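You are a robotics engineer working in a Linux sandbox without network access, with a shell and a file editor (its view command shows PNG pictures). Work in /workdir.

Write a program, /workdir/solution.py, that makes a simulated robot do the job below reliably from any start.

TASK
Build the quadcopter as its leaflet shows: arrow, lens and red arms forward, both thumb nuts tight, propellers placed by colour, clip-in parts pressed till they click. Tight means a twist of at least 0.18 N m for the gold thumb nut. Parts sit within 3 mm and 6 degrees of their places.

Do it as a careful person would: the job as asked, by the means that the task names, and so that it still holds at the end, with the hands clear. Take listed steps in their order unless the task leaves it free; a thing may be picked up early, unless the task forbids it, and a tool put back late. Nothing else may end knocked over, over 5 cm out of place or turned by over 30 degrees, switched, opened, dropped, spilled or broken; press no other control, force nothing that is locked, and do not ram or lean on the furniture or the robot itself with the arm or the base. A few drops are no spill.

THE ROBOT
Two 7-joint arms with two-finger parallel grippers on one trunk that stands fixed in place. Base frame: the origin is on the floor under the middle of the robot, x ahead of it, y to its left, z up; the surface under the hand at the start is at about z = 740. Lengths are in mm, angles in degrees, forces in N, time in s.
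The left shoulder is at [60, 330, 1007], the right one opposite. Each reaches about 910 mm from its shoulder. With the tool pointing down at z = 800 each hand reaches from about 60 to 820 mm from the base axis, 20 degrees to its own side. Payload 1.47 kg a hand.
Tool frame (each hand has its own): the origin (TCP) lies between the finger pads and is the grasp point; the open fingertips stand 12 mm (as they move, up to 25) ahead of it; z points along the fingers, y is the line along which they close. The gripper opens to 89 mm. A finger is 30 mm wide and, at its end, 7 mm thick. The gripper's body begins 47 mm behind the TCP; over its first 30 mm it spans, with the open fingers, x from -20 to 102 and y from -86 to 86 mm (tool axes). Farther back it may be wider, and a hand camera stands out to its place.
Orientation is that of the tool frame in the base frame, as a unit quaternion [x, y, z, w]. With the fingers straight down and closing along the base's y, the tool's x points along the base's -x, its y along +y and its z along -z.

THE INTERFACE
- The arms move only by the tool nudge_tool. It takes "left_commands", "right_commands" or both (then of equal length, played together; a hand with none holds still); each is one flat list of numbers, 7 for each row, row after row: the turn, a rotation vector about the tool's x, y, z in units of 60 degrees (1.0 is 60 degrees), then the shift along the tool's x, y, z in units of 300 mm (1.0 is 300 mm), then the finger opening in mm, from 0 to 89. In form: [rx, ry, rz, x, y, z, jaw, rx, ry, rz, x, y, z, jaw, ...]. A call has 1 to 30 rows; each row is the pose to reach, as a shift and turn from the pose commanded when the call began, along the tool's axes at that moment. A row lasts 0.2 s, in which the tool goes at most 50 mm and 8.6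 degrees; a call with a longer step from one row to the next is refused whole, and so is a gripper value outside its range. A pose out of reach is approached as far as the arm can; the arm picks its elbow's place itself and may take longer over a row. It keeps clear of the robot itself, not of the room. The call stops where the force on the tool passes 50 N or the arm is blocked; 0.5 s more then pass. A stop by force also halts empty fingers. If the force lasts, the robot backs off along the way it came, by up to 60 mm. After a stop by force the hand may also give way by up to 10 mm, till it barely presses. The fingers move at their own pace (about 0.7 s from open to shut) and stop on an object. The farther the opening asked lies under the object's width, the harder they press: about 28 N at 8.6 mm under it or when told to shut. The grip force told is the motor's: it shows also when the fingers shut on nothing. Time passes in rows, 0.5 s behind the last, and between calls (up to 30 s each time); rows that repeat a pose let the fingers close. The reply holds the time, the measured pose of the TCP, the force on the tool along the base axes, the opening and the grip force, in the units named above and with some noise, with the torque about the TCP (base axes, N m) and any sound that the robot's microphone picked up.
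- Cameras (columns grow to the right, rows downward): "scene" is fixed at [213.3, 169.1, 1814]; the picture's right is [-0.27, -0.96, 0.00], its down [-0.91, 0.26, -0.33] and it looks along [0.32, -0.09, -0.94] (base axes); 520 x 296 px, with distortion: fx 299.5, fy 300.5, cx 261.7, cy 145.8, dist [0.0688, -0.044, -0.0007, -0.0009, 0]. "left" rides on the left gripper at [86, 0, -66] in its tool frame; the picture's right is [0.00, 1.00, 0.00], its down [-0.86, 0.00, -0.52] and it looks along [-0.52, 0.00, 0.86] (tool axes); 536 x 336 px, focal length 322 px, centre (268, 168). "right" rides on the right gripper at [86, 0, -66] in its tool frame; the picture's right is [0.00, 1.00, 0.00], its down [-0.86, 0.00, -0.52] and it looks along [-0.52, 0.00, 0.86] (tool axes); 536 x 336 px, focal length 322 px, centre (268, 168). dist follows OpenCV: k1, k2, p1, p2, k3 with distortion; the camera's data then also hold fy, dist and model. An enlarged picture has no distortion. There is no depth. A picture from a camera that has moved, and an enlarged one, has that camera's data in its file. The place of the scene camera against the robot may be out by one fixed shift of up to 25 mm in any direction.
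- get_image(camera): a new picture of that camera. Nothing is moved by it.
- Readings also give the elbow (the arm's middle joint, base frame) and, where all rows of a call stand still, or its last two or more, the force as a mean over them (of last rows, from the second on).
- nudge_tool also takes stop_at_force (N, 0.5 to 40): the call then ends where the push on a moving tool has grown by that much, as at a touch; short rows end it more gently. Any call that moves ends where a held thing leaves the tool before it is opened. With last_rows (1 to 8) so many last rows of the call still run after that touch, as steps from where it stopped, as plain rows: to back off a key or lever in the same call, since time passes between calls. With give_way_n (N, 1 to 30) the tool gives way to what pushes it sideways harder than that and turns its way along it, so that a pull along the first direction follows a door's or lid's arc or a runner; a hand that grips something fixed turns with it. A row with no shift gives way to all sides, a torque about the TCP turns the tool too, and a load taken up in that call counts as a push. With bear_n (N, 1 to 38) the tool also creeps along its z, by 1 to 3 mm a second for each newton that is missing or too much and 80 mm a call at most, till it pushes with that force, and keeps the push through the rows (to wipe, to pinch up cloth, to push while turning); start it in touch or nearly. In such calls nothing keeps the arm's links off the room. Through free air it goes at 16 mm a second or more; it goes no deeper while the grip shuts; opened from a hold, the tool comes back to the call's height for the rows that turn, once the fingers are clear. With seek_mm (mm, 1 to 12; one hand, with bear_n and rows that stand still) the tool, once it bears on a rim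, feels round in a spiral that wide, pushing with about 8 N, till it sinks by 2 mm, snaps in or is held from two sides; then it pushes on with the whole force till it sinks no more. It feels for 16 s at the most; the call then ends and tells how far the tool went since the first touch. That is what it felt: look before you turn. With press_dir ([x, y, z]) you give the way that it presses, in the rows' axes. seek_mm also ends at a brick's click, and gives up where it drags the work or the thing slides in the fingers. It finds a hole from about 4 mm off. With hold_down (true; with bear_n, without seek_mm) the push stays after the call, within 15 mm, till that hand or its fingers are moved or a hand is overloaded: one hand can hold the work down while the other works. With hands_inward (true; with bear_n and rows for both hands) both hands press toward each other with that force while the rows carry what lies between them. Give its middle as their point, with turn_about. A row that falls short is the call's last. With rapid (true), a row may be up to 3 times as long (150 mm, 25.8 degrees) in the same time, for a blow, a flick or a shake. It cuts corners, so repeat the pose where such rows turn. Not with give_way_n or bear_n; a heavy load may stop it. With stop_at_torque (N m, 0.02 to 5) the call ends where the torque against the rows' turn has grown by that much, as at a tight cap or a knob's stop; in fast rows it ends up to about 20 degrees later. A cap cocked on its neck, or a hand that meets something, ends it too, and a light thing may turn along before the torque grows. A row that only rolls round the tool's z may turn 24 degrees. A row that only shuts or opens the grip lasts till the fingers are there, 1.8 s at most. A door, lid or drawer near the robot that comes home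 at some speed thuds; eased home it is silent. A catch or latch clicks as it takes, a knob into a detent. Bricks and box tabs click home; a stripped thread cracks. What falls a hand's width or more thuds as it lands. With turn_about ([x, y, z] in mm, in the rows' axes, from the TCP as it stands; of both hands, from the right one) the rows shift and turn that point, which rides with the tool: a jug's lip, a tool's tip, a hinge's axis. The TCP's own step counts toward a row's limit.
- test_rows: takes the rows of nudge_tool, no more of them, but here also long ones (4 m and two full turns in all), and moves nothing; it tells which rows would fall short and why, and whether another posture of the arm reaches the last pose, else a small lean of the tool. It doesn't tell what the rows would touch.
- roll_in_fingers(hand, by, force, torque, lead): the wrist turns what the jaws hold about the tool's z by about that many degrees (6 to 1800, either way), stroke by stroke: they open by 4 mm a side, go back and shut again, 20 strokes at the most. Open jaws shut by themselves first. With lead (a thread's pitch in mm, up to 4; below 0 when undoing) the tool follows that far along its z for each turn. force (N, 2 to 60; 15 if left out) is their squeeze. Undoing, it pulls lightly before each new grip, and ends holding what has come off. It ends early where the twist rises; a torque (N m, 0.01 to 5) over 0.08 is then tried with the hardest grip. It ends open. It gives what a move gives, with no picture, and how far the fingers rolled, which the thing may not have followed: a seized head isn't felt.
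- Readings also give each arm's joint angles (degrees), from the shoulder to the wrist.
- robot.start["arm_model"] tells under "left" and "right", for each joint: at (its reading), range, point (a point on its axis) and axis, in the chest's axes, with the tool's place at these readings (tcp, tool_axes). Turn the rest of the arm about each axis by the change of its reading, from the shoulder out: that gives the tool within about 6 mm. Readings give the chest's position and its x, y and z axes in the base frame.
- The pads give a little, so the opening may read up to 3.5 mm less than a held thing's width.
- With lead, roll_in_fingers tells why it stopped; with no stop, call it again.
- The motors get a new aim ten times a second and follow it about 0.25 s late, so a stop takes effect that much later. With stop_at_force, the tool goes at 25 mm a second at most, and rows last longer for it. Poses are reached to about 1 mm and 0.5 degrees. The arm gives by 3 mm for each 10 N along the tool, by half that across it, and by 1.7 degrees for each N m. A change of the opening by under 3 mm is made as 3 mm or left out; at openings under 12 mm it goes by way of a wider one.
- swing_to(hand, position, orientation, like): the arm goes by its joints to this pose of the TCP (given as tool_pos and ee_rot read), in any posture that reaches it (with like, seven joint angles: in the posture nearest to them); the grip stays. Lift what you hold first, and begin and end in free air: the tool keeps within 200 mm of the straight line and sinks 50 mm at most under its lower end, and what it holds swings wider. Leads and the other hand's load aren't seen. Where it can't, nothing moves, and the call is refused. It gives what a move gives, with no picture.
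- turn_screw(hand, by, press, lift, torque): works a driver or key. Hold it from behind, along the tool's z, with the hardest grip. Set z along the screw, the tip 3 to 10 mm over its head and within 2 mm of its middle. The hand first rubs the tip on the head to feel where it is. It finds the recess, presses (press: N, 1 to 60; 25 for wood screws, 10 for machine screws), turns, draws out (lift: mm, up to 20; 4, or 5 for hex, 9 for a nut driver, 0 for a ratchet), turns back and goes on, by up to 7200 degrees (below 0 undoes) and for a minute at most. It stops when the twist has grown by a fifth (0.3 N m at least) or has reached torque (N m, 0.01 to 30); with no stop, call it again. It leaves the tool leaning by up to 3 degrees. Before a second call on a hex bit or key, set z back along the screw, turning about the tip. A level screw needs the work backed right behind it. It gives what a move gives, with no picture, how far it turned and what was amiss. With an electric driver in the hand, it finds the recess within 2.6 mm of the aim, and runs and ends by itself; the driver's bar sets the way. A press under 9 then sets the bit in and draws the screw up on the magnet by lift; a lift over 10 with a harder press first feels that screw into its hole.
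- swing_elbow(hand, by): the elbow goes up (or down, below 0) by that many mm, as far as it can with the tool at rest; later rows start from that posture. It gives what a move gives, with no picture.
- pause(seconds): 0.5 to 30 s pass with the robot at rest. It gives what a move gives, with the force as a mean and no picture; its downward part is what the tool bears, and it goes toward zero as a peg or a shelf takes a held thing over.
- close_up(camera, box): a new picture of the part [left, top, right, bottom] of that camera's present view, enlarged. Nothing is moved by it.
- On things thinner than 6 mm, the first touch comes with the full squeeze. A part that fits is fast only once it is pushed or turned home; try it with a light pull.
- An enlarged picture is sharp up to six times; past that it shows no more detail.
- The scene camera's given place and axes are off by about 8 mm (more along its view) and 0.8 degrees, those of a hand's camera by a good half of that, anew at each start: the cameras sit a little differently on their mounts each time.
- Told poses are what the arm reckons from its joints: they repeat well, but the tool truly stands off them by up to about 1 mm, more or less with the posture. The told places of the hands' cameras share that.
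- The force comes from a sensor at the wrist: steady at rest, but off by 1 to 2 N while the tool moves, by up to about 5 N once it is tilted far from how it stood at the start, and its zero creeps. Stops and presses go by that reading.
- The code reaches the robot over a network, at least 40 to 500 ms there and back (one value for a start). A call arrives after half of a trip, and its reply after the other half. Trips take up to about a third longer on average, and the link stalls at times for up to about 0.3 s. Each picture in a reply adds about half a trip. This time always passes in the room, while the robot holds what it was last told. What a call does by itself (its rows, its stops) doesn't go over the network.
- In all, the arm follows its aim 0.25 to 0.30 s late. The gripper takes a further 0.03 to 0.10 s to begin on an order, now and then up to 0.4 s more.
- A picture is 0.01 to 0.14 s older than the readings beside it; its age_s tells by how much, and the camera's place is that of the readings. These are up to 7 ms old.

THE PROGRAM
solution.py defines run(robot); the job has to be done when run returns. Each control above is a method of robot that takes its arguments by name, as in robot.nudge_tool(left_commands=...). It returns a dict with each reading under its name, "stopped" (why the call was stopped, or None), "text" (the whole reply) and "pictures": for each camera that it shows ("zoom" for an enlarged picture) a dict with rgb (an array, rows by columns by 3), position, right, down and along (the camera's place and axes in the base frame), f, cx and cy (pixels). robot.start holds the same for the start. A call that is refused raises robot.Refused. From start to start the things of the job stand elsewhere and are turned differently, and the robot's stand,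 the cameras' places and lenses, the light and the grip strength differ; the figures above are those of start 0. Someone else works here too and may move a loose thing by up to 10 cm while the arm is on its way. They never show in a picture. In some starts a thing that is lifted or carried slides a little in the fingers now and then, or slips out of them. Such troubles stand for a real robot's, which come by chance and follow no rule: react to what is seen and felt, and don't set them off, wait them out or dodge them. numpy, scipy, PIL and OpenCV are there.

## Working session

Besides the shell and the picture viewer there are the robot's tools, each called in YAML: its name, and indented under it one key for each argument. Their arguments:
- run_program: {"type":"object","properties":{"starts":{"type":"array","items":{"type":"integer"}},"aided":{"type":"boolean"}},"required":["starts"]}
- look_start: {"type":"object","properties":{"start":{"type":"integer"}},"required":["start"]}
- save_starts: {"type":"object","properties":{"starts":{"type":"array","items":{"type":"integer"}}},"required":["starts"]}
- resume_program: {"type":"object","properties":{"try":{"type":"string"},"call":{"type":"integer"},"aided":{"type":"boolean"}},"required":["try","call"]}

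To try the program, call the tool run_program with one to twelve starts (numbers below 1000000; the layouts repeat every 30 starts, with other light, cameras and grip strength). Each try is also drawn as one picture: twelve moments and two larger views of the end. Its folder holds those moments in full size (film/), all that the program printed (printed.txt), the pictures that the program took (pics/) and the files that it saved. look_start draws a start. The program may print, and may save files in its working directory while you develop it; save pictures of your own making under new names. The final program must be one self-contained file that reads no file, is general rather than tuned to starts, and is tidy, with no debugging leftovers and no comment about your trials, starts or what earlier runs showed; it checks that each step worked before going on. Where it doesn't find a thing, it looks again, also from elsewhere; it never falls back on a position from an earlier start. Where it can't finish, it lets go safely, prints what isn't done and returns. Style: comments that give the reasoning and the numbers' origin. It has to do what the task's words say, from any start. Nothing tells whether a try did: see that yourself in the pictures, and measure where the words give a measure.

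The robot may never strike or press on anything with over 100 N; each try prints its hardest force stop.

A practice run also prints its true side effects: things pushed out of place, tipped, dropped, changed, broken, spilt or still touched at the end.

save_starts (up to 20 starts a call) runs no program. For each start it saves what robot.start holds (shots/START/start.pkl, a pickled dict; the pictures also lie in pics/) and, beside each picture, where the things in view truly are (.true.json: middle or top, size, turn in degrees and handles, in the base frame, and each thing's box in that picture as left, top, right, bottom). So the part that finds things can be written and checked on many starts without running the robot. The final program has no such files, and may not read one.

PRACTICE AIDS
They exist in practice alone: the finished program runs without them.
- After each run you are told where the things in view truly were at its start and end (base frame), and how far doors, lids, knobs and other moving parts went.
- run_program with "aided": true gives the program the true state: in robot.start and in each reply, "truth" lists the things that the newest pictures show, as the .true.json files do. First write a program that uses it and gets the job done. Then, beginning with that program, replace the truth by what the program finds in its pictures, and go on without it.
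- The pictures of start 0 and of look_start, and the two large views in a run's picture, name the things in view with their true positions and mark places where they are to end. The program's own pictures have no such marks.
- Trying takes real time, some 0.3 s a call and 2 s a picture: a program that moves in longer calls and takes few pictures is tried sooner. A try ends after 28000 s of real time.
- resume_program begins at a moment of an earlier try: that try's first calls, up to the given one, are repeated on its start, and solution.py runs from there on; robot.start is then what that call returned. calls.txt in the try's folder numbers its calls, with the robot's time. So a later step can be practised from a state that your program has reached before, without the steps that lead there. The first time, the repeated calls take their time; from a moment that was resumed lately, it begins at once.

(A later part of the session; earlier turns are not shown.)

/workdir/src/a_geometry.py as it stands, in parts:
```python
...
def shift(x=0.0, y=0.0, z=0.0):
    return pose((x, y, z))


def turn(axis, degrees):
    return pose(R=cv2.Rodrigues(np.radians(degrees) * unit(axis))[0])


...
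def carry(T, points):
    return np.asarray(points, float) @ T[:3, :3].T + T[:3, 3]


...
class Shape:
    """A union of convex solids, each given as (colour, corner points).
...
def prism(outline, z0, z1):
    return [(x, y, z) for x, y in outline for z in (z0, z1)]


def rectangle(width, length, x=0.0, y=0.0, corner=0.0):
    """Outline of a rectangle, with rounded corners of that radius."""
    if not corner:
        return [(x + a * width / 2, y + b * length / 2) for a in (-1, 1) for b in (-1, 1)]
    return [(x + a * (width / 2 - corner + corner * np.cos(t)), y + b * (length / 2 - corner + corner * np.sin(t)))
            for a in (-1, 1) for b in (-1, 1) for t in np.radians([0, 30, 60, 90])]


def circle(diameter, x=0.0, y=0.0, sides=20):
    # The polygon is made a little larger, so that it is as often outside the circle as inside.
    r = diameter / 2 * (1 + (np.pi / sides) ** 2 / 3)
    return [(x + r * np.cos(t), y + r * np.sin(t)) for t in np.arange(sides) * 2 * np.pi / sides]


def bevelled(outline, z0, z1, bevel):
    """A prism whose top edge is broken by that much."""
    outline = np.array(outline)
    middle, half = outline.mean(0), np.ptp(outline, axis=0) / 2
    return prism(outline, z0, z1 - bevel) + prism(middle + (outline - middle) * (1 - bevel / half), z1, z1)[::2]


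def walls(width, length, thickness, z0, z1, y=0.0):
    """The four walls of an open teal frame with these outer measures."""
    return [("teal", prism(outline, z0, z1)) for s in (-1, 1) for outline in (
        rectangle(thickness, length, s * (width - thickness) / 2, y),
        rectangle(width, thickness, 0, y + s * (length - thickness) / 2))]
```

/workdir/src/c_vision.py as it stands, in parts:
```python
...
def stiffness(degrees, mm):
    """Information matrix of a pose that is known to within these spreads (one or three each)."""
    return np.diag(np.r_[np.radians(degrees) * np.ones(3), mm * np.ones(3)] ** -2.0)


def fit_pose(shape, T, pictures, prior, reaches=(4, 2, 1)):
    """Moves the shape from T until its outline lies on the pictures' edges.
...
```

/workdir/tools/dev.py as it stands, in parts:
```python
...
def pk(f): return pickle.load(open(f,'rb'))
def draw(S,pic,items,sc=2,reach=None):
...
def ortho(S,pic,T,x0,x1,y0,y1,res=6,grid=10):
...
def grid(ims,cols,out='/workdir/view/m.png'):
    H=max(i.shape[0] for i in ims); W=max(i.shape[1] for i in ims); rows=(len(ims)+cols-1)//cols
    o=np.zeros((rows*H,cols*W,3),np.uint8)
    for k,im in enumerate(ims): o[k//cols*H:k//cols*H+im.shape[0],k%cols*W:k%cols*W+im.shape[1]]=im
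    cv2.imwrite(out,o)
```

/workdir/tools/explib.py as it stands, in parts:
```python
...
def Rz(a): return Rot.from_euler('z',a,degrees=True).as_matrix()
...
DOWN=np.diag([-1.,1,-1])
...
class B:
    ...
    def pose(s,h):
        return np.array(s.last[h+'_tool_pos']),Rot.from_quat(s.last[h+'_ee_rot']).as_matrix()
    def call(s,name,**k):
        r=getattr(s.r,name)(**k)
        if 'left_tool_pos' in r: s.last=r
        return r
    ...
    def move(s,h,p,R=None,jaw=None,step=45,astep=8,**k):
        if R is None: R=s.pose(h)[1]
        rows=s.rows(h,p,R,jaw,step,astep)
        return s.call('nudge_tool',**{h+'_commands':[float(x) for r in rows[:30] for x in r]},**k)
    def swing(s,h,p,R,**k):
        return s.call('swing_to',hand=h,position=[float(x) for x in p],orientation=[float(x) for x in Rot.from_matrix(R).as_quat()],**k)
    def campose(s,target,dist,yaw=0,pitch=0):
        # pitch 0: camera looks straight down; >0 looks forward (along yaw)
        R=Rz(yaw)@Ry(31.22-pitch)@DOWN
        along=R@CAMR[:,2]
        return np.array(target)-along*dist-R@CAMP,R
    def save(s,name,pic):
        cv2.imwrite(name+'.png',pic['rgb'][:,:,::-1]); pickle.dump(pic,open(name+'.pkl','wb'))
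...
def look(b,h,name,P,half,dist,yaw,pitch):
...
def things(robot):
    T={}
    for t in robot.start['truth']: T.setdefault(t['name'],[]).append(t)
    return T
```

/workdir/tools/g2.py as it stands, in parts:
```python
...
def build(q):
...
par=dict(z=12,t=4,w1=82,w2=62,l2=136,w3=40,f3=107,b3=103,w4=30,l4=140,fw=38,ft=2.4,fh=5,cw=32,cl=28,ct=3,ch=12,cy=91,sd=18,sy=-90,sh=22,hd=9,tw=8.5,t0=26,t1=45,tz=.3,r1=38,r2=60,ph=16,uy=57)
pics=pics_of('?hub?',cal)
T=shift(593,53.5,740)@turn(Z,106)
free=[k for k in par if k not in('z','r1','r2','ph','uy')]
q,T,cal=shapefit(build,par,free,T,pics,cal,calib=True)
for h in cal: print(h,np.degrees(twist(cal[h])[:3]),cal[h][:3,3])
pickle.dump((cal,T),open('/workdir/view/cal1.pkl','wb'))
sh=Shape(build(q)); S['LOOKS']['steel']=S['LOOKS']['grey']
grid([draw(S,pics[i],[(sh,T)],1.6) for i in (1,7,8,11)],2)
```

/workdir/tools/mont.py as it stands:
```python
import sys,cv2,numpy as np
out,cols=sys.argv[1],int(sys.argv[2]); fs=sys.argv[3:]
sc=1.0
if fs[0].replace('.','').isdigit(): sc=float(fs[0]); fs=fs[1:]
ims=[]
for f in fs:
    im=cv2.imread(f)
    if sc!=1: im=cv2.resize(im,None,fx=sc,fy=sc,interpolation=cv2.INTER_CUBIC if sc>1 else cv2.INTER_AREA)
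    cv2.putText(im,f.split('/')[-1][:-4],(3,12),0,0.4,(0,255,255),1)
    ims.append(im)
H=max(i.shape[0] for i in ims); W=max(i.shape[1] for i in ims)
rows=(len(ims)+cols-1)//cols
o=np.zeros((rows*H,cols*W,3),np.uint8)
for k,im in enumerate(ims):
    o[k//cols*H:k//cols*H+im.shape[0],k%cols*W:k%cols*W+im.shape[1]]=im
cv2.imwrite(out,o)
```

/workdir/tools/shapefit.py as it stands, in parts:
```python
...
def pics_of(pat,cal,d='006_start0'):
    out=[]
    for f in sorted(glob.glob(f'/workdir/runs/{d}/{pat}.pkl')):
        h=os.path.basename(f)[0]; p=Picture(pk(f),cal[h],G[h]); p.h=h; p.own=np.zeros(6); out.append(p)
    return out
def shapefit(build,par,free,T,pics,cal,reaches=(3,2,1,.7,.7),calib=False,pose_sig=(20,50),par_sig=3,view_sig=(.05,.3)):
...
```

View /workdir/view/m.png

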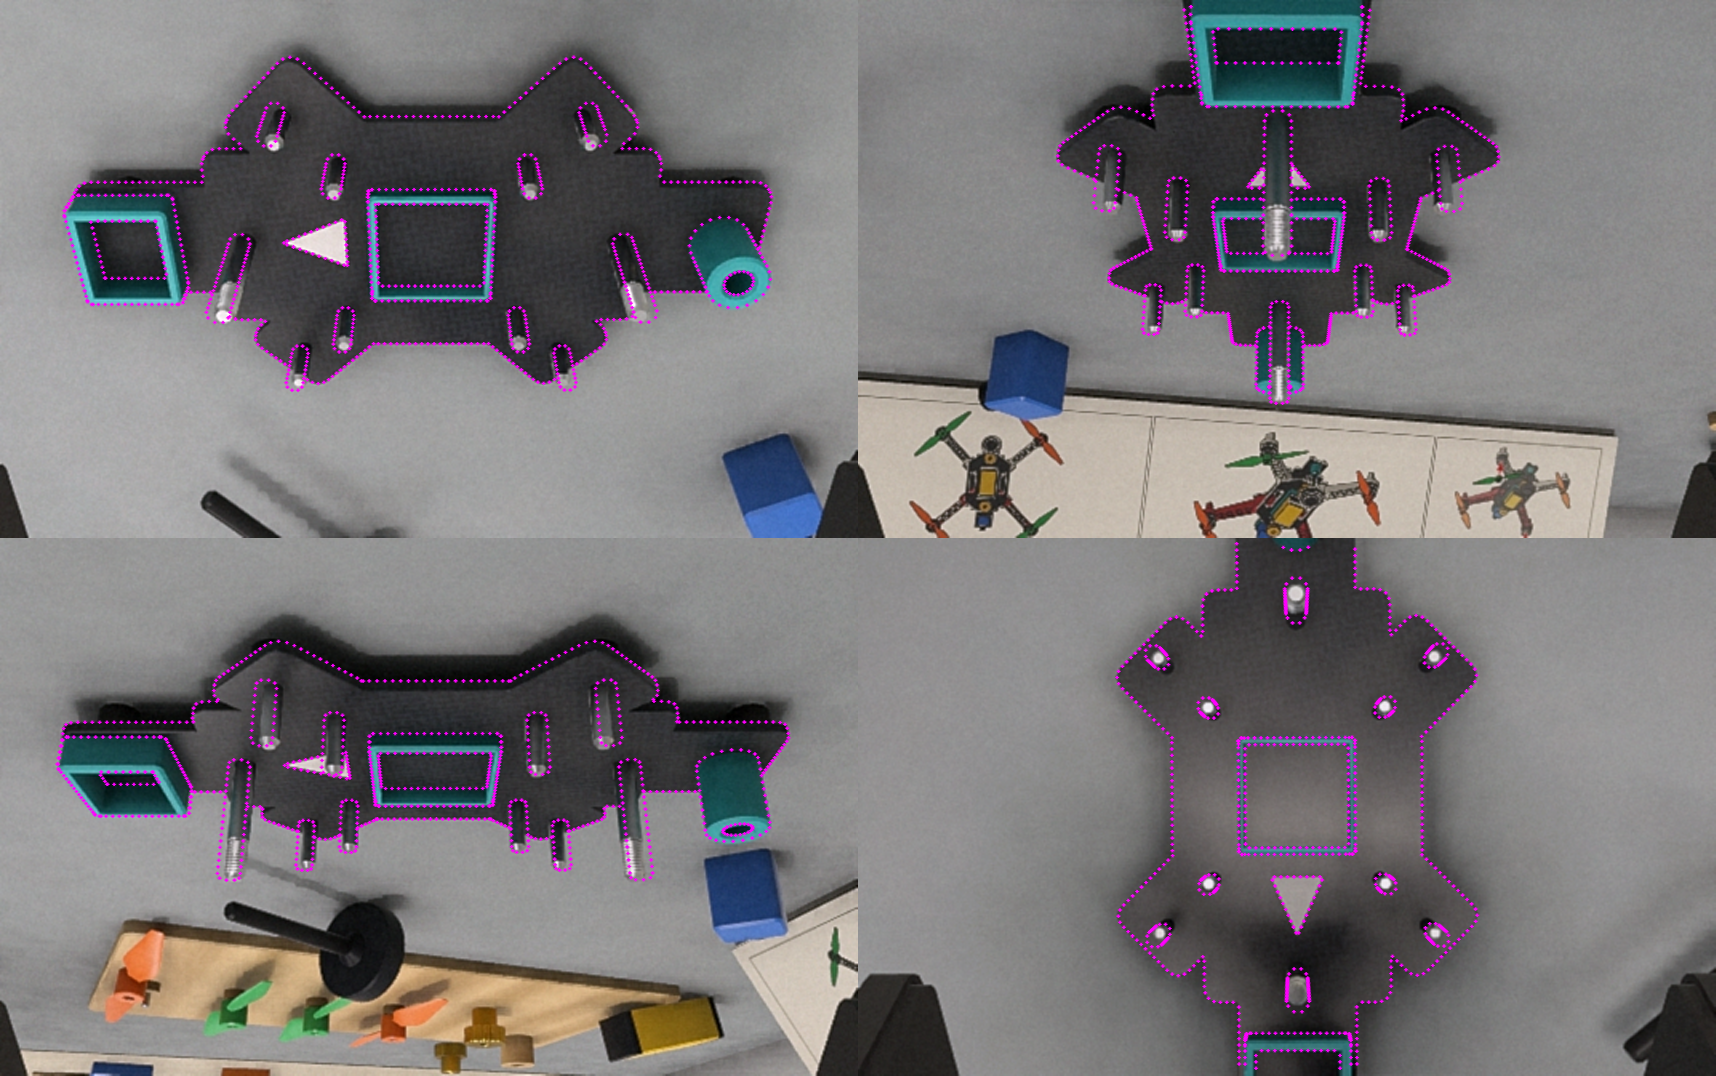

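```bash
cd /workdir; cat > tools/e5.py <<'E'
def full(b,h,name):
    pic=dict(b.call('get_image',camera=h)['pictures'][h]); pic['tool']=b.pose(h); pic['opening']=b.last[h+'_opening']; b.save(name,pic)
def run(robot):
    b=B(robot); T=things(robot)
    hub=T['quadcopter hub plate'][0]['centre']
    for h,H,s in(('left','L',1),('right','R',-1)):
        k=10
        for yaw,pitch,d in((-74,20,190),(-74,20,480),(106,20,190),(106,20,480)):
            look(b,h,'%shub%d'%(H,k),hub,75,d,yaw,pitch); k+=1
        b.swing(h,[350,300*s,900],Rz(90*s)@DOWN)
    R=Rz(90)@DOWN
    for o in (89,70,50,35,20,0):
        b.move('left',[330,100,800],R,jaw=o); b.call('pause',seconds=1)
        full(b,'left','Lfin%d'%o)
        b.move('left',[330,100,772],R)
        r=b.move('left',[330,100,745],R,step=1,stop_at_force=3)
        r2=b.call('pause',seconds=.5)
        print(o,r['stopped'],r['left_tool_pos'],r2['left_tool_pos'],r2['left_ft_force'],r2['left_opening'],r2['left_grip_force'])
        b.move('left',[330,100,800],R)
    print(r['text'][:400])
    for k,(yaw,o) in enumerate(((90,89),(90,20),(170,89),(170,20))):
        b.move('left',[450,150,900],Rz(yaw)@DOWN,jaw=o)
        if k==0:
            p,R=b.campose([450,150,950],330,90,80); b.swing('right',p,R)
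        b.call('pause',seconds=1)
        pic=dict(b.call('get_image',camera='right')['pictures']['right']); pic['other']=b.pose('left'); pic['opening']=b.last['left_opening']; b.save('Rgrip%d'%k,pic)
        pic=dict(b.call('close_up',camera='right',box=[161,70,375,204])['pictures']['zoom']); pic['other']=b.pose('left'); pic['opening']=b.last['left_opening']; b.save('Rgripz%d'%k,pic)
E
cat tools/explib.py tools/e5.py > solution.py
```

```text
(no output)
```

run_program:
  starts: [0]
  aided: true

```text
start 0: the program ran to its end; ended at 128 s after 87 calls; force stops 0; side effects: none; picture: runs/008_start0/film.png
truly, at the start (base frame, mm): quadcopter hub plate middle [592.0, 53.0, 764.0], turned 106.0 degrees; red motor arm middle [417.0, 415.0, 771.0], turned 73.0 degrees; red motor arm middle [570.0, 424.0, 779.0], turned 90.0 degrees; white motor arm middle [511.0, 454.0, 779.0], turned 101.0 degrees; white motor arm middle [626.0, 424.0, 779.0], turned 90.0 degrees; top plate middle [759.0, 428.0, 761.0], turned 69.0 degrees; orange push-on propeller middle [508.0, -224.0, 756.0], turned 172.0 degrees; green push-on propeller middle [615.0, -264.0, 761.0], turned -8.0 degrees; orange push-on propeller middle [665.0, -271.0, 761.0], turned -8.0 degrees; green push-on propeller middle [566.0, -257.0, 761.0], turned -8.0 degrees; flight controller middle [408.0, -247.0, 748.0], turned 96.0 degrees; gold thumb nut middle [722.0, -263.0, 759.0], turned 96.0 degrees; gold thumb nut middle [751.0, -425.0, 751.0], turned 124.0 degrees; clip-in battery middle [830.0, -233.0, 760.0], turned -92.0 degrees; nose camera middle [748.0, -17.0, 755.0], turned -136.0 degrees; gps mast middle [581.0, -90.0, 762.0], turned 146.0 degrees
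truly, at the end (base frame, mm): quadcopter hub plate middle [592.0, 53.0, 764.0], turned 106.0 degrees; red motor arm middle [417.0, 415.0, 771.0], turned 73.0 degrees; red motor arm middle [570.0, 424.0, 779.0], turned 90.0 degrees; white motor arm middle [511.0, 454.0, 779.0], turned 101.0 degrees; white motor arm middle [626.0, 424.0, 779.0], turned 90.0 degrees; top plate middle [759.0, 428.0, 761.0], turned 69.0 degrees; orange push-on propeller middle [508.0, -224.0, 756.0], turned 172.0 degrees; orange push-on propeller middle [665.0, -271.0, 761.0], turned -8.0 degrees; flight controller middle [408.0, -247.0, 748.0], turned 96.0 degrees; gold thumb nut middle [722.0, -263.0, 759.0], turned 96.0 degrees; gold thumb nut middle [751.0, -425.0, 751.0], turned 124.0 degrees; clip-in battery middle [830.0, -233.0, 760.0], turned -92.0 degrees; nose camera middle [748.0, -17.0, 755.0], turned -136.0 degrees; gps mast middle [581.0, -90.0, 762.0], turned 146.0 degrees; arm board middle [593.0, 424.0, 749.0], turned -90.0 degrees; propeller board middle [655.0, -269.0, 754.0], turned -98.0 degrees
Lhub13 refused it found no way there; nothing moved
Rhub11 refused it found no way there; nothing moved
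Rhub13 refused it found no way there; nothing moved
89 stopped in row 22 (left hand): the force on the tool changed by as much as was asked; the commanded pose now lies on the row's line, as far along as the tool got [330.4, 100.3, 752.8] [330.6, 100.2, 752.9] [-0.6, -0.1, 1.2] 88.8 0.1
70 stopped in row 15 (left hand): the force on the tool changed by as much as was asked; the commanded pose now lies on the row's line, as far along as the tool got [330.5, 100.6, 759.1] [330.4, 100.7, 759.1] [-0.2, 0.1, 0.6] 70.0 0.0
50 stopped in row 11 (left hand): the force on the tool changed by as much as was asked; the commanded pose now lies on the row's line, as far along as the tool got [330.2, 100.1, 763.3] [330.2, 100.1, 763.4] [-0.2, 0.3, 0.2] 50.0 0.0
35 stopped in row 9 (left hand): the force on the tool changed by as much as was asked; the commanded pose now lies on the row's line, as far along as the tool got [329.7, 100.0, 765.3] [329.8, 100.0, 765.3] [-0.4, -0.1, 0.2] 34.8 0.0
20 stopped in row 9 (left hand): the force on the tool changed by as much as was asked; the commanded pose now lies on the row's line, as far along as the tool got [330.7, 100.0, 765.9] [330.7, 100.0, 765.9] [-0.2, 0.0, 0.5] 20.0 0.0
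0 stopped in row 11 (left hand): the force on the tool changed by as much as was asked; the commanded pose now lies on the row's line, as far along as the tool got [330.2, 99.9, 764.7] [330.3, 99.8, 764.7] [0.2, -0.1, 0.4] 0.0 22.8
time: 104.2
left_tool_pos: [330.2, 99.9, 764.7]
left_ee_rot: [0.707, -0.707, -0.003, 0.001]
left_ft_force: [-0.1, -0.2, 0.0]
left_torque: [0.02, -0.01, 0.01]
left_opening: 0.0
left_grip_force: 22.1
left_joint angles: [17.0, 4.4, 22.7, 152.6, -4.0, 23.7, -46.8]
left_elbow: [121.9, 290.1, 1294.9]
right_tool_pos: [349.9, -299.8, 899.8]
right_ee_rot: [0.708, 0.706, 0.0, -0.001]
right_ft_force: [0.2, 0
```

```bash
cd /workdir; d=$(ls -d runs/* | tail -1); echo $d; python3 tools/mont.py view/m.png 4 0.8 $d/Lfin{89,50,20,0}.png $d/Rgrip?.png $d/Rgripz?.png
```

```text
runs/008_start0
```

View /workdir/view/m.png

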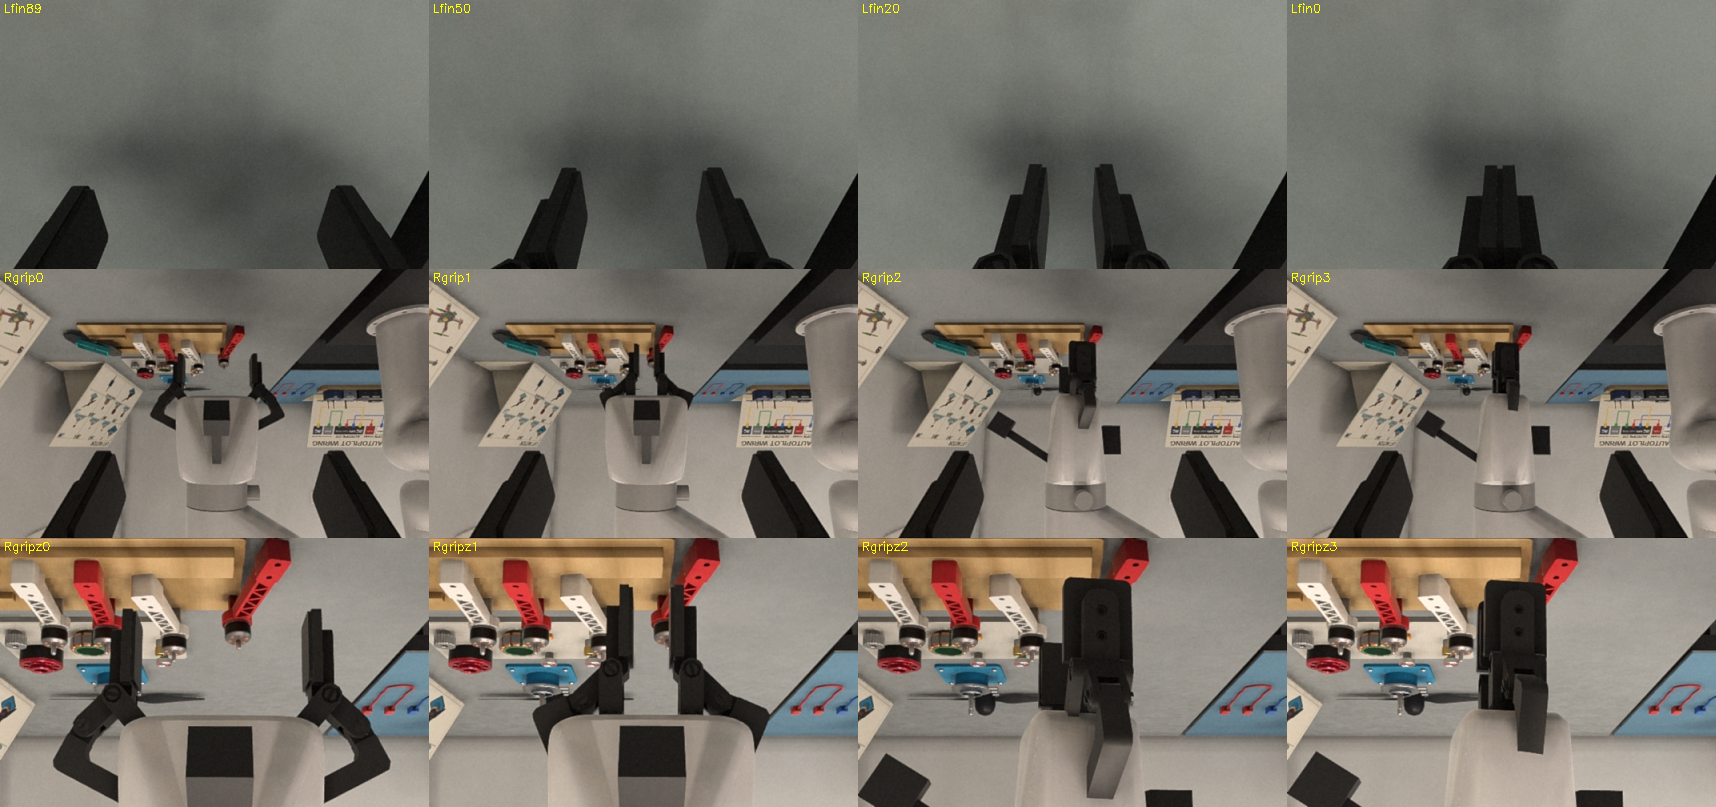

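```bash
cd /workdir/tools; export OMP_NUM_THREADS=1; python3 - <<'E'
import re
s=open('g2.py').read()
s=s.replace("pics=pics_of('?hub?',cal)","""cal,T=pk('/workdir/view/cal1.pkl'); cal['L']=cal['L']@shift(z=-5); cal['R']=cal['R']@shift(z=-5)
par.update({'t': 3.29, 'w1': 80, 'w2': 60, 'l2': 132, 'w3': 38, 'f3': 105, 'b3': 100, 'w4': 30, 'l4': 138, 'fw': 36.6, 'ft': 1.78, 'fh': 5.19, 'cw': 32.8, 'cl': 28.6, 'ct': 2.89, 'ch': 9.6, 'cy': 90, 'sd': 17.6, 'sy': -87.3, 'sh': 21.4, 'hd': 8.2, 'tw': 8.3, 't0': 26, 't1': 44.6, 'tz': 0.84,'r1':37,'r2':59,'uy':56})
pics=pics_of('?hub?',cal)+pics_of('?hub1?',cal,'008_start0')""").replace("T=shift(593,53.5,740)@turn(Z,106)\n","").replace("calib=True)","calib=True,reaches=(4,3,2,1,.7,.7),par_sig=6)").replace("cal1.pkl','wb'","cal2.pkl','wb'").replace("(1,7,8,11)","(8,15,17,18)")
open('g3.py','w').write(s)
E
time python3 g3.py
```

```text
{'t': 3.31, 'w1': 79.63, 'w2': 59.53, 'l2': 131.49, 'w3': 37.58, 'f3': 104.63, 'b3': 99.61, 'w4': 29.6, 'l4': 137.38, 'fw': 36.48, 'ft': 1.84, 'fh': 5.25, 'cw': 32.66, 'cl': 28.46, 'ct': 2.94, 'ch': 9.46, 'cy': 89.89, 'sd': 17.65, 'sy': -86.89, 'sh': 21.2, 'hd': 8.27, 'tw': 8.28, 't0': 25.74, 't1': 44.4, 'tz': 0.84}
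T [593.27  53.54 740.29] yaw 105.97 z [-0.0019, 0.0006, 1.0] mad [0.1, 0.08, 0.15, 0.16, 0.12, 0.09, 0.09, 0.1, 0.1, 0.11, 0.1, 0.19, 0.12, 0.1, 0.09, 0.08, 0.08, 0.08, 0.09, 0.1]
view shifts rms [0.28 0.36 0.25] [0.05 0.04 0.02]
L [-0.19  0.3   0.06] [0.14 1.54 7.71]
R [-0.33 -0.4   0.24] [-1.19  0.61 -6.  ]
real	0m30.023s
user	0m29.249s
sys	0m0.654s
```

View /workdir/view/m.png

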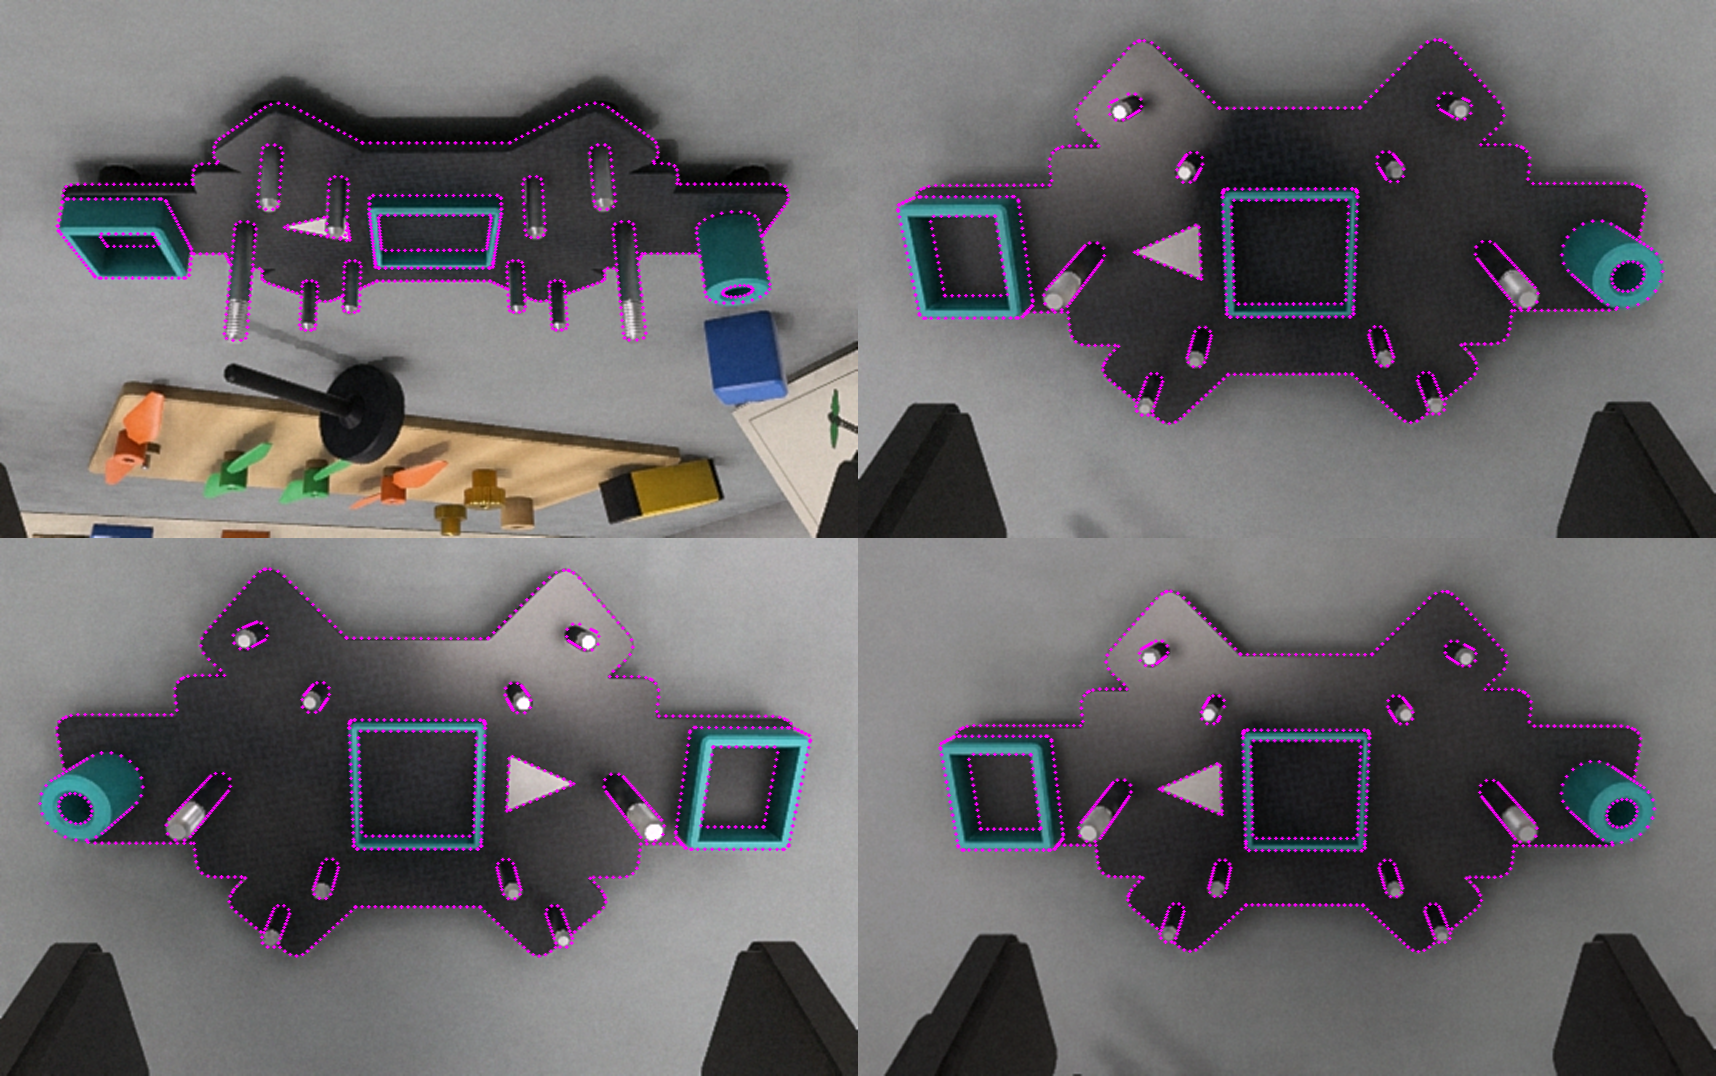

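```bash
cd /workdir/tools; export OMP_NUM_THREADS=1; cat > g4.py <<'E'
from shapefit import *
cal,Th=pk('/workdir/view/cal2.pkl')
P=lambda n,d='006_start0': pics_of(n,cal,d)[0]
Ta=shift(570,424,748)@turn(Z,90)
ims=[ortho(S,P('Larm2'),Ta@shift(z=30),-75,75,-25,25,5.5), ortho(S,P('Larm1'),Ta@turn(X,-90)@turn(Z,180)@turn(Y,180)@shift(z=0),-75,75,-5,65,5.5)]
Tp=shift(615,-264,754)@turn(Z,82)
ims+=[ortho(S,P('Rprop0'),Tp@shift(z=7),-80,80,-20,20,5.2),ortho(S,P('Rprop2'),Tp@turn(X,90),-80,80,-15,25,5.2)]
Tm=shift(581,-90,762)@turn(Z,146)
ims+=[ortho(S,P('Rmast0'),Tm,-55,55,-30,30,6)]
Tt=shift(759,428,761)@turn(Z,69+90)
ims+=[ortho(S,P('Ltop5'),Tt@turn(Y,-12)@shift(z=-4),-75,75,-52,52,4.5)]
grid(ims,2)
E
python3 g4.py
```

```text
(no output)
```

View /workdir/view/m.png

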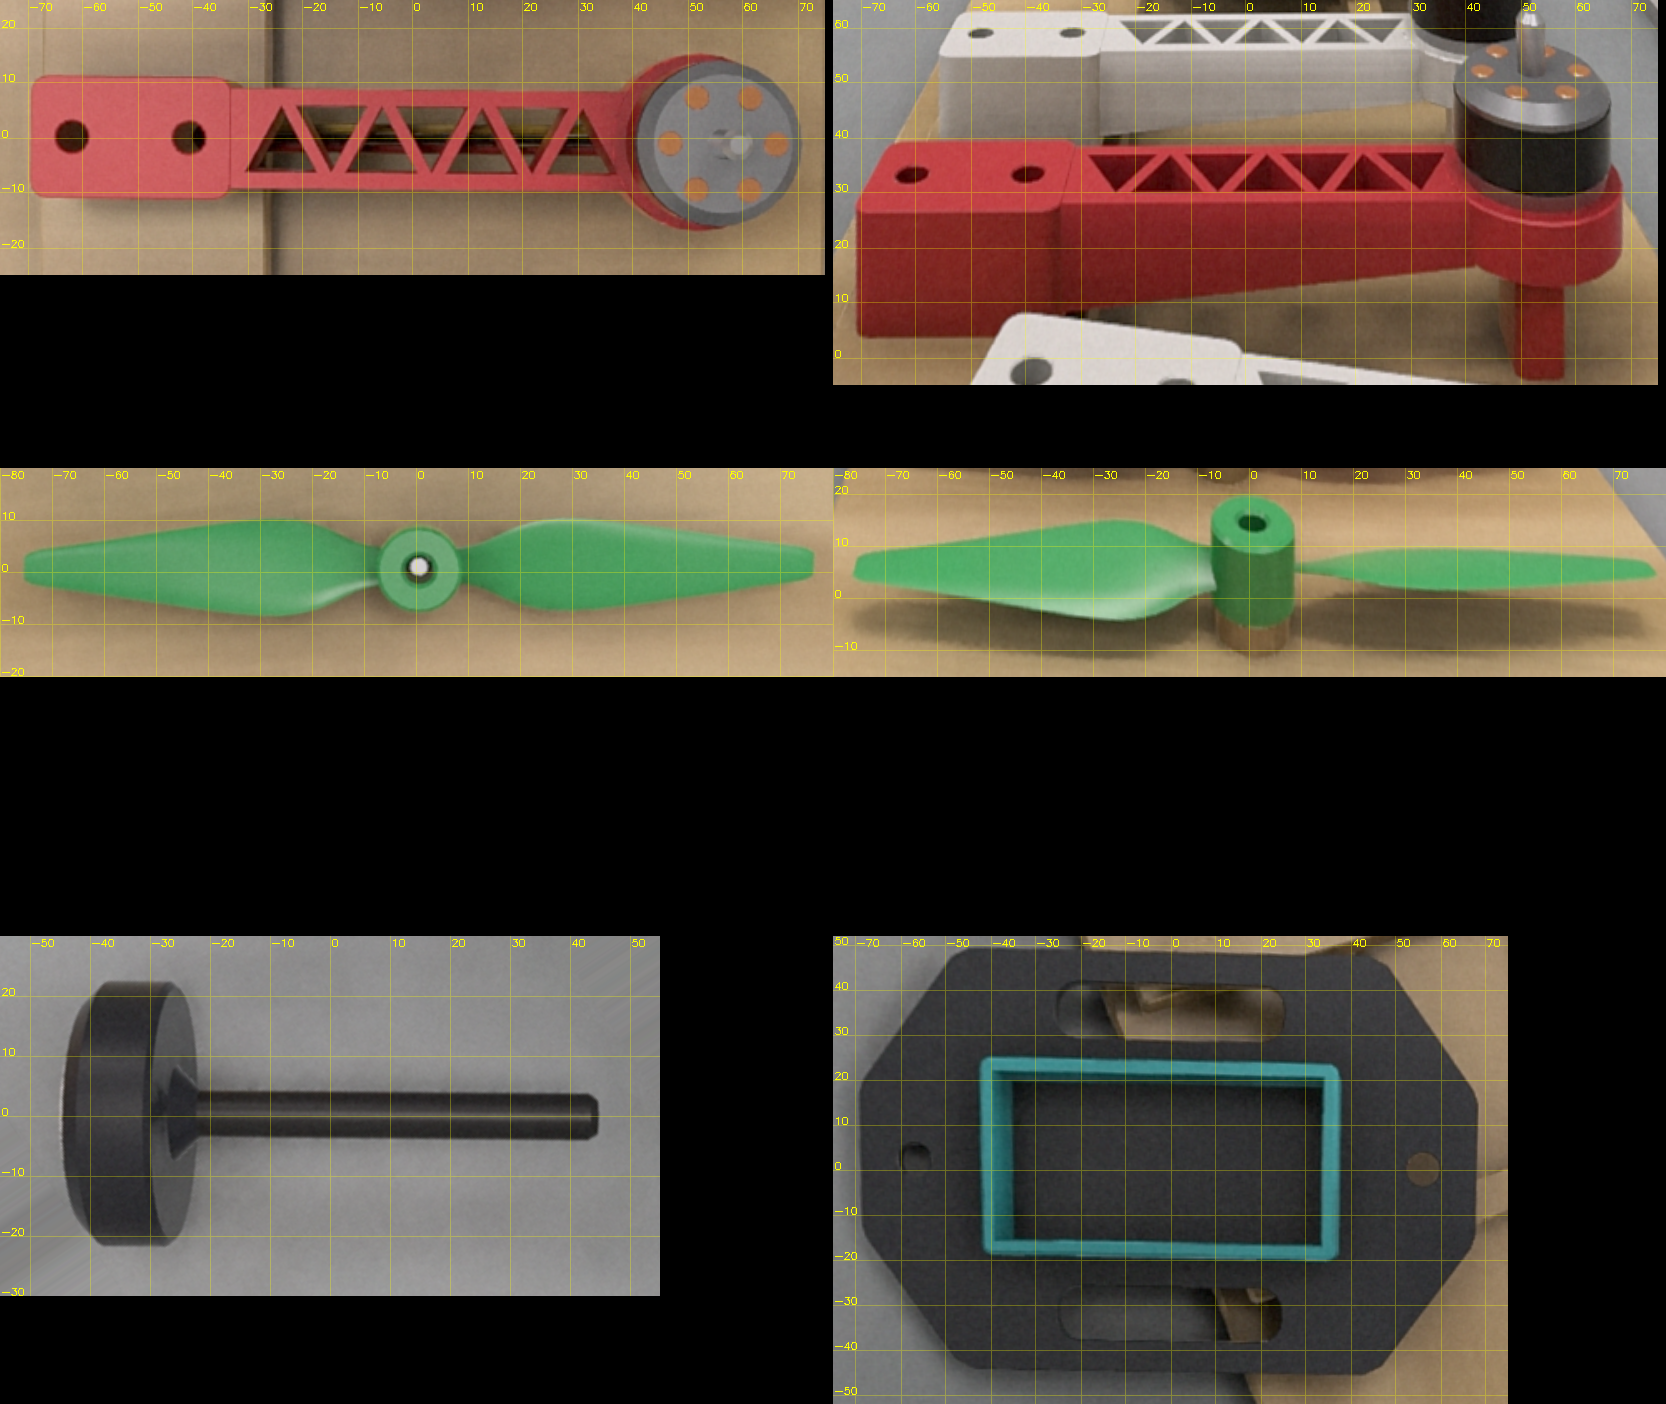

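```bash
cd /workdir/tools; export OMP_NUM_THREADS=1; cat > g5.py <<'E'
from shapefit import *
cal,Th=pk('/workdir/view/cal2.pkl')
ims=[]
def go(name,build,par,fixed,T,pat,show,**k):
    if len(sys.argv)>1 and name not in sys.argv[1:]: return
    print('==',name)
    pics=pics_of(pat,cal)
    sh=Shape(build(par))
    T=fit_pose(sh,T,pics,stiffness(5,5),(5,3)).T
    q,T,_=shapefit(build,par,[k for k in par if k not in fixed],T,pics,cal,reaches=(2.5,1.5,1,.7,.5),**k)
    sh=Shape(build(q))
    for i in show: ims.append(draw(S,pics[i],[(sh,T)],1,reach=1))
def disc(d,z,x=0,y=0,n=12): return prism(circle(d,x,y,n),z,z+.02)
def arm(q):
    s=[('red',prism(rectangle(q['rl'],q['rw'],q['rx'],0,2),q['rb'],q['rt'])),
       ('red',prism(rectangle(.01,q['w0'],-35)[:2],q['b0'],q['bt'])+prism(rectangle(.01,q['w1'],38)[:2],q['b1'],q['bt'])),
       ('red',prism(circle(q['md'],q['mx']),q['mb'],q['mt'])),
       ('red',prism(rectangle(q['fl'],q['fw'],q['fx']),q['fb'],q['mb'])),
       ('black',prism(circle(q['kd'],q['mx']),q['k0'],q['k1'])),
       ('pale',prism(circle(q['kd'],q['mx']),q['k1'],q['k2'])+prism(circle(q['k3d'],q['mx']),q['k3'],q['k3'])[::2]),
       ('steel',prism(circle(q['kd']-1,q['mx']),q['mt'],q['k0'])),
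       ('steel',prism(circle(5,q['mx'],0,8),q['k3'],62))]
    s+=[('hole',disc(q['hd'],q['rt'],x)) for x in (q['h0'],q['h1'])]
    return s
go('arm',arm,dict(rl=36,rw=22,rx=-52,rb=12,rt=34,w0=19,w1=17,b0=12,b1=23,bt=33.5,md=32,mx=50,mb=22,mt=34,fl=9,fw=9,fx=52,fb=0,kd=27,k0=36,k1=47,k2=49,k3=51,k3d=23,hd=6,h0=-63,h1=-41),['h0','rt'],shift(570,426,748)@turn(Z,90),'Larm?',(0,1,3))
def prop(q):
    s=[('green',bevelled(circle(q['d']),0,q['h'],.6)),('hole',disc(q['hd'],q['h']))]
    R=(7,13,20,28,40,58,76)
    for a in (0,180):
        sec=[carry(turn(Z,a),[(r,q['y%d'%i]+u*q['c%d'%i]/2,q['z%d'%i]+u*q['p%d'%i]/2+v*.5) for u in(-1,1) for v in(-1,1)]) for i,r in enumerate(R)]
        s+=[('green',np.vstack(sec[i:i+2])) for i in range(6)]
    return s
par=dict(d=16,h=15,hd=5.5)
for i,(c,p) in enumerate(zip((7,9,15,17,16,12,6),(5,6,8,8,6,3.5,1.2))): par.update({'y%d'%i:0,'z%d'%i:6,'c%d'%i:c,'p%d'%i:p*(1 if 'neg' not in sys.argv else -1)})
go('prop',prop,par,['h'],shift(615,-264,754)@turn(Z,82),'Rprop?',(0,2,3),par_sig=1.5)
def mast(q):
    return [('black',prism(circle(q['rd'],0,0,12),1,72)+prism(circle(q['rd']-2,0,0,12),0,0)[::2]),('black',prism(circle(q['rd'],0,0,12),q['c0'],q['c0'])[::2]+prism(circle(q['cd'],0,0,12),q['p0'],q['p0'])[::2]),
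      ('black',prism(circle(q['pd']),q['p0'],q['p1'])+prism(circle(q['td']),q['p2'],q['p2'])[::2])]
go('mast',mast,dict(rd=7.5,c0=67,cd=15,p0=72,p1=82,p2=85,pd=44,td=37),[],shift(581,-90,762)@turn(Z,146)@turn(Y,-90)@shift(z=-42.5),'Rmast?',(0,1,2))
def top(q):
    o=[(a*x,b*y) for a in(-1,1) for b in(-1,1) for x,y in((q['w'],q['y0']),(q['w']-1.7,q['y0']+3.5),(q['x1']+3,q['l']-1),(q['x1'],q['l']))]
    return [('black',prism(o,0,q['t']))]+walls(q['fw'],q['fl'],q['ft'],q['t'],q['fh'])
go('top',top,dict(w=46,l=68,y0=42,x1=15,t=3,fw=41,fl=75,ft=3,fh=14),[],shift(759,428,761)@turn(Z,69)@turn(X,12)@shift(z=-7),'Ltop?',(0,2,3))
def fc(q):
    return [('black',bevelled(rectangle(q['w'],q['w'],corner=3),q['g'],16,1)),('green',prism(rectangle(q['gw'],q['gw'],corner=3),0,q['g'])),
      ('white',prism([(-q['aw'],q['a0']),(q['aw'],q['a0']),(0,q['a1'])],16,16.02)),('white',prism(rectangle(q['sw'],q['a0']-q['s0'],0,(q['a0']+q['s0'])/2),16,16.02))]
go('fc',fc,dict(w=31.5,gw=32,g=2,aw=9,a0=1,a1=13,sw=6,s0=-9),[],shift(408,-247,740)@turn(Z,96),'Rfc?',(0,1,2))
def cam(q):
    lens=carry(shift(0,0,q['lz'])@turn(X,-90),prism(circle(q['ld']),10,q['ll']))
    return [('blue',bevelled(rectangle(q['w'],q['l'],corner=2),0,q['h'],1)),('black',lens)]
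go('cam',cam,dict(w=26,l=22,h=30,lz=20,ld=15,ll=21),[],shift(748,-17,740)@turn(Z,-136)@shift(y=-5),'Rcam?',(0,1))
def nut(q):
    return [('gold',prism(circle(q['d']),q['z'],q['h'])),('gold',prism(circle(q['s']),0,q['z'])),('hole',disc(q['hd'],q['h'])),('hole',disc(q['hd'],-.02))]
go('nut',nut,dict(d=25.5,z=11,h=22,s=15,hd=7),[],shift(722,-263,748),'Rnut?',(1,2))
go('nutu',nut,dict(d=25.5,z=11,h=22,s=15,hd=7),[],shift(751,-425,762)@turn(X,180),'Rnutu?',(0,1))
def bat(q):
    side=lambda w,h,y0,y1: carry(shift(z=13)@turn(X,-90),prism(rectangle(w,h,corner=2),y0,y1))
    return [('gold',side(q['w'],q['h'],-q['y'],q['y'])),('black',side(q['w2'],q['h2'],q['y'],q['l'])),('black',side(q['w2'],q['h2'],-q['l'],-q['y']))]
go('bat',bat,dict(w=34,h=26,w2=33.5,h2=25.5,y=28,l=34),[],shift(830,-233,760)@turn(Z,-92)@turn(X,-13)@shift(z=-13),'Rbat?',(0,1))
grid([cv2.resize(i,None,fx=.8,fy=.8,interpolation=cv2.INTER_AREA) for i in ims] if len(ims)>9 else ims,4 if len(ims)>9 else 3)
E
time python3 g5.py
```

```text
== arm
{'rl': 35.19, 'rw': 21.89, 'rx': -52.74, 'rb': 12.2, 'w0': 17.98, 'w1': 17.88, 'b0': 15.15, 'b1': 22.62, 'bt': 34.0, 'md': 31.48, 'mx': 49.42, 'mb': 23.51, 'mt': 34.08, 'fl': 6.24, 'fw': 10.27, 'fx': 50.97, 'fb': -2.26, 'kd': 27.35, 'k0': 37.61, 'k1': 48.92, 'k2': 49.71, 'k3': 52.43, 'k3d': 22.72, 'hd': 5.69, 'h1': -42.08}
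T [570.28 426.16 747.49] yaw 89.46 z [-0.0027, 0.0007, 1.0] mad [0.05, 0.04, 0.05, 0.04, 0.04, 0.04]
view shifts rms [0.15 0.07 0.19] [0.01 0.02 0.01]
== prop
{'d': 14.96, 'hd': 5.35, 'y0': -0.08, 'z0': 5.55, 'c0': 6.42, 'p0': 3.95, 'y1': -0.1, 'z1': 5.67, 'c1': 8.98, 'p1': 4.55, 'y2': -0.04, 'z2': 5.75, 'c2': 15.94, 'p2': 6.33, 'y3': 0.01, 'z3': 5.59, 'c3': 18.32, 'p3': 5.51, 'y4': 0.01, 'z4': 5.58, 'c4': 16.19, 'p4': 3.55, 'y5': -0.0, 'z5': 5.53, 'c5': 10.9, 'p5': 1.55, 'y6': 0.01, 'z6': 5.4, 'c6': 5.67, 'p6': 0.66}
T [ 613.77 -263.39  754.99] yaw 82.32 z [0.0358, -0.0046, 0.9993] mad [0.07, 0.07, 0.05, 0.04]
view shifts rms [0.07 0.07 0.04] [0.01 0.01 0.01]
== mast
{'rd': 7.4, 'c0': 66.11, 'cd': 15.1, 'p0': 70.58, 'p1': 80.83, 'p2': 83.78, 'pd': 43.3, 'td': 37.43}
T [544.34 -65.15 762.94] yaw -126.28 z [0.8238, -0.5668, 0.0045] mad [0.02, 0.05, 0.04, 0.04]
view shifts rms [0.07 0.02 0.06] [0.   0.01 0.01]
== top
{'w': 45.84, 'l': 67.73, 'y0': 43.53, 'x1': 14.31, 't': 3.07, 'fw': 41.05, 'fl': 74.87, 'ft': 3.09, 'fh': 14.03}
T [757.63 427.24 755.85] yaw 68.86 z [0.2058, -0.0031, 0.9786] mad [0.04, 0.04, 0.06, 0.04]
view shifts rms [0.07 0.08 0.22] [0.01 0.01 0.02]
== fc
{'w': 31.88, 'gw': 32.4, 'g': 2.59, 'aw': 9.21, 'a0': 0.86, 'a1': 13.13, 'sw': 6.22, 's0': -8.14}
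T [ 407.18 -246.34  741.39] yaw 96.24 z [-0.0019, -0.0024, 1.0] mad [0.02, 0.01, 0.02, 0.02]
view shifts rms [0.05 0.09 0.03] [0.01 0.01 0.  ]
== cam
{'w': 25.31, 'l': 21.37, 'h': 30.7, 'lz': 20.83, 'ld': 13.59, 'll': 20.68}
T [743.68 -12.69 740.44] yaw -135.84 z [-0.0137, -0.0081, 0.9999] mad [0.05, 0.03]
view shifts rms [0.   0.   0.01] [0. 0. 0.]
== nut
{'d': 25.76, 'z': 11.73, 'h': 21.26, 's': 15.99, 'hd': 6.66}
T [ 720.99 -262.42  749.33] yaw 0.78 z [-0.0001, -0.0024, 1.0] mad [0.13, 0.05, 0.04, 0.08]
view shifts rms [0.08 0.07 0.01] [0.01 0.01 0.  ]
== nutu
{'d': 25.68, 'z': 12.18, 'h': 21.47, 's': 15.85, 'hd': 6.59}
T [ 749.78 -424.1   762.64] yaw 3.44 z [0.0066, 0.006, -1.0] mad [0.09, 0.07, 0.05]
view shifts rms [0.03 0.06 0.03] [0.01 0.   0.  ]
== bat
{'w': 34.19, 'h': 26.95, 'w2': 33.44, 'h2': 26.5, 'y': 26.91, 'l': 33.53}
T [ 825.6  -232.04  748.43] yaw -91.88 z [0.2138, -0.031, 0.9764] mad [0.02, 0.02]
view shifts rms [0.   0.   0.01] [0. 0. 0.]
real	0m14.089s
user	0m13.933s
sys	0m0.095s
```

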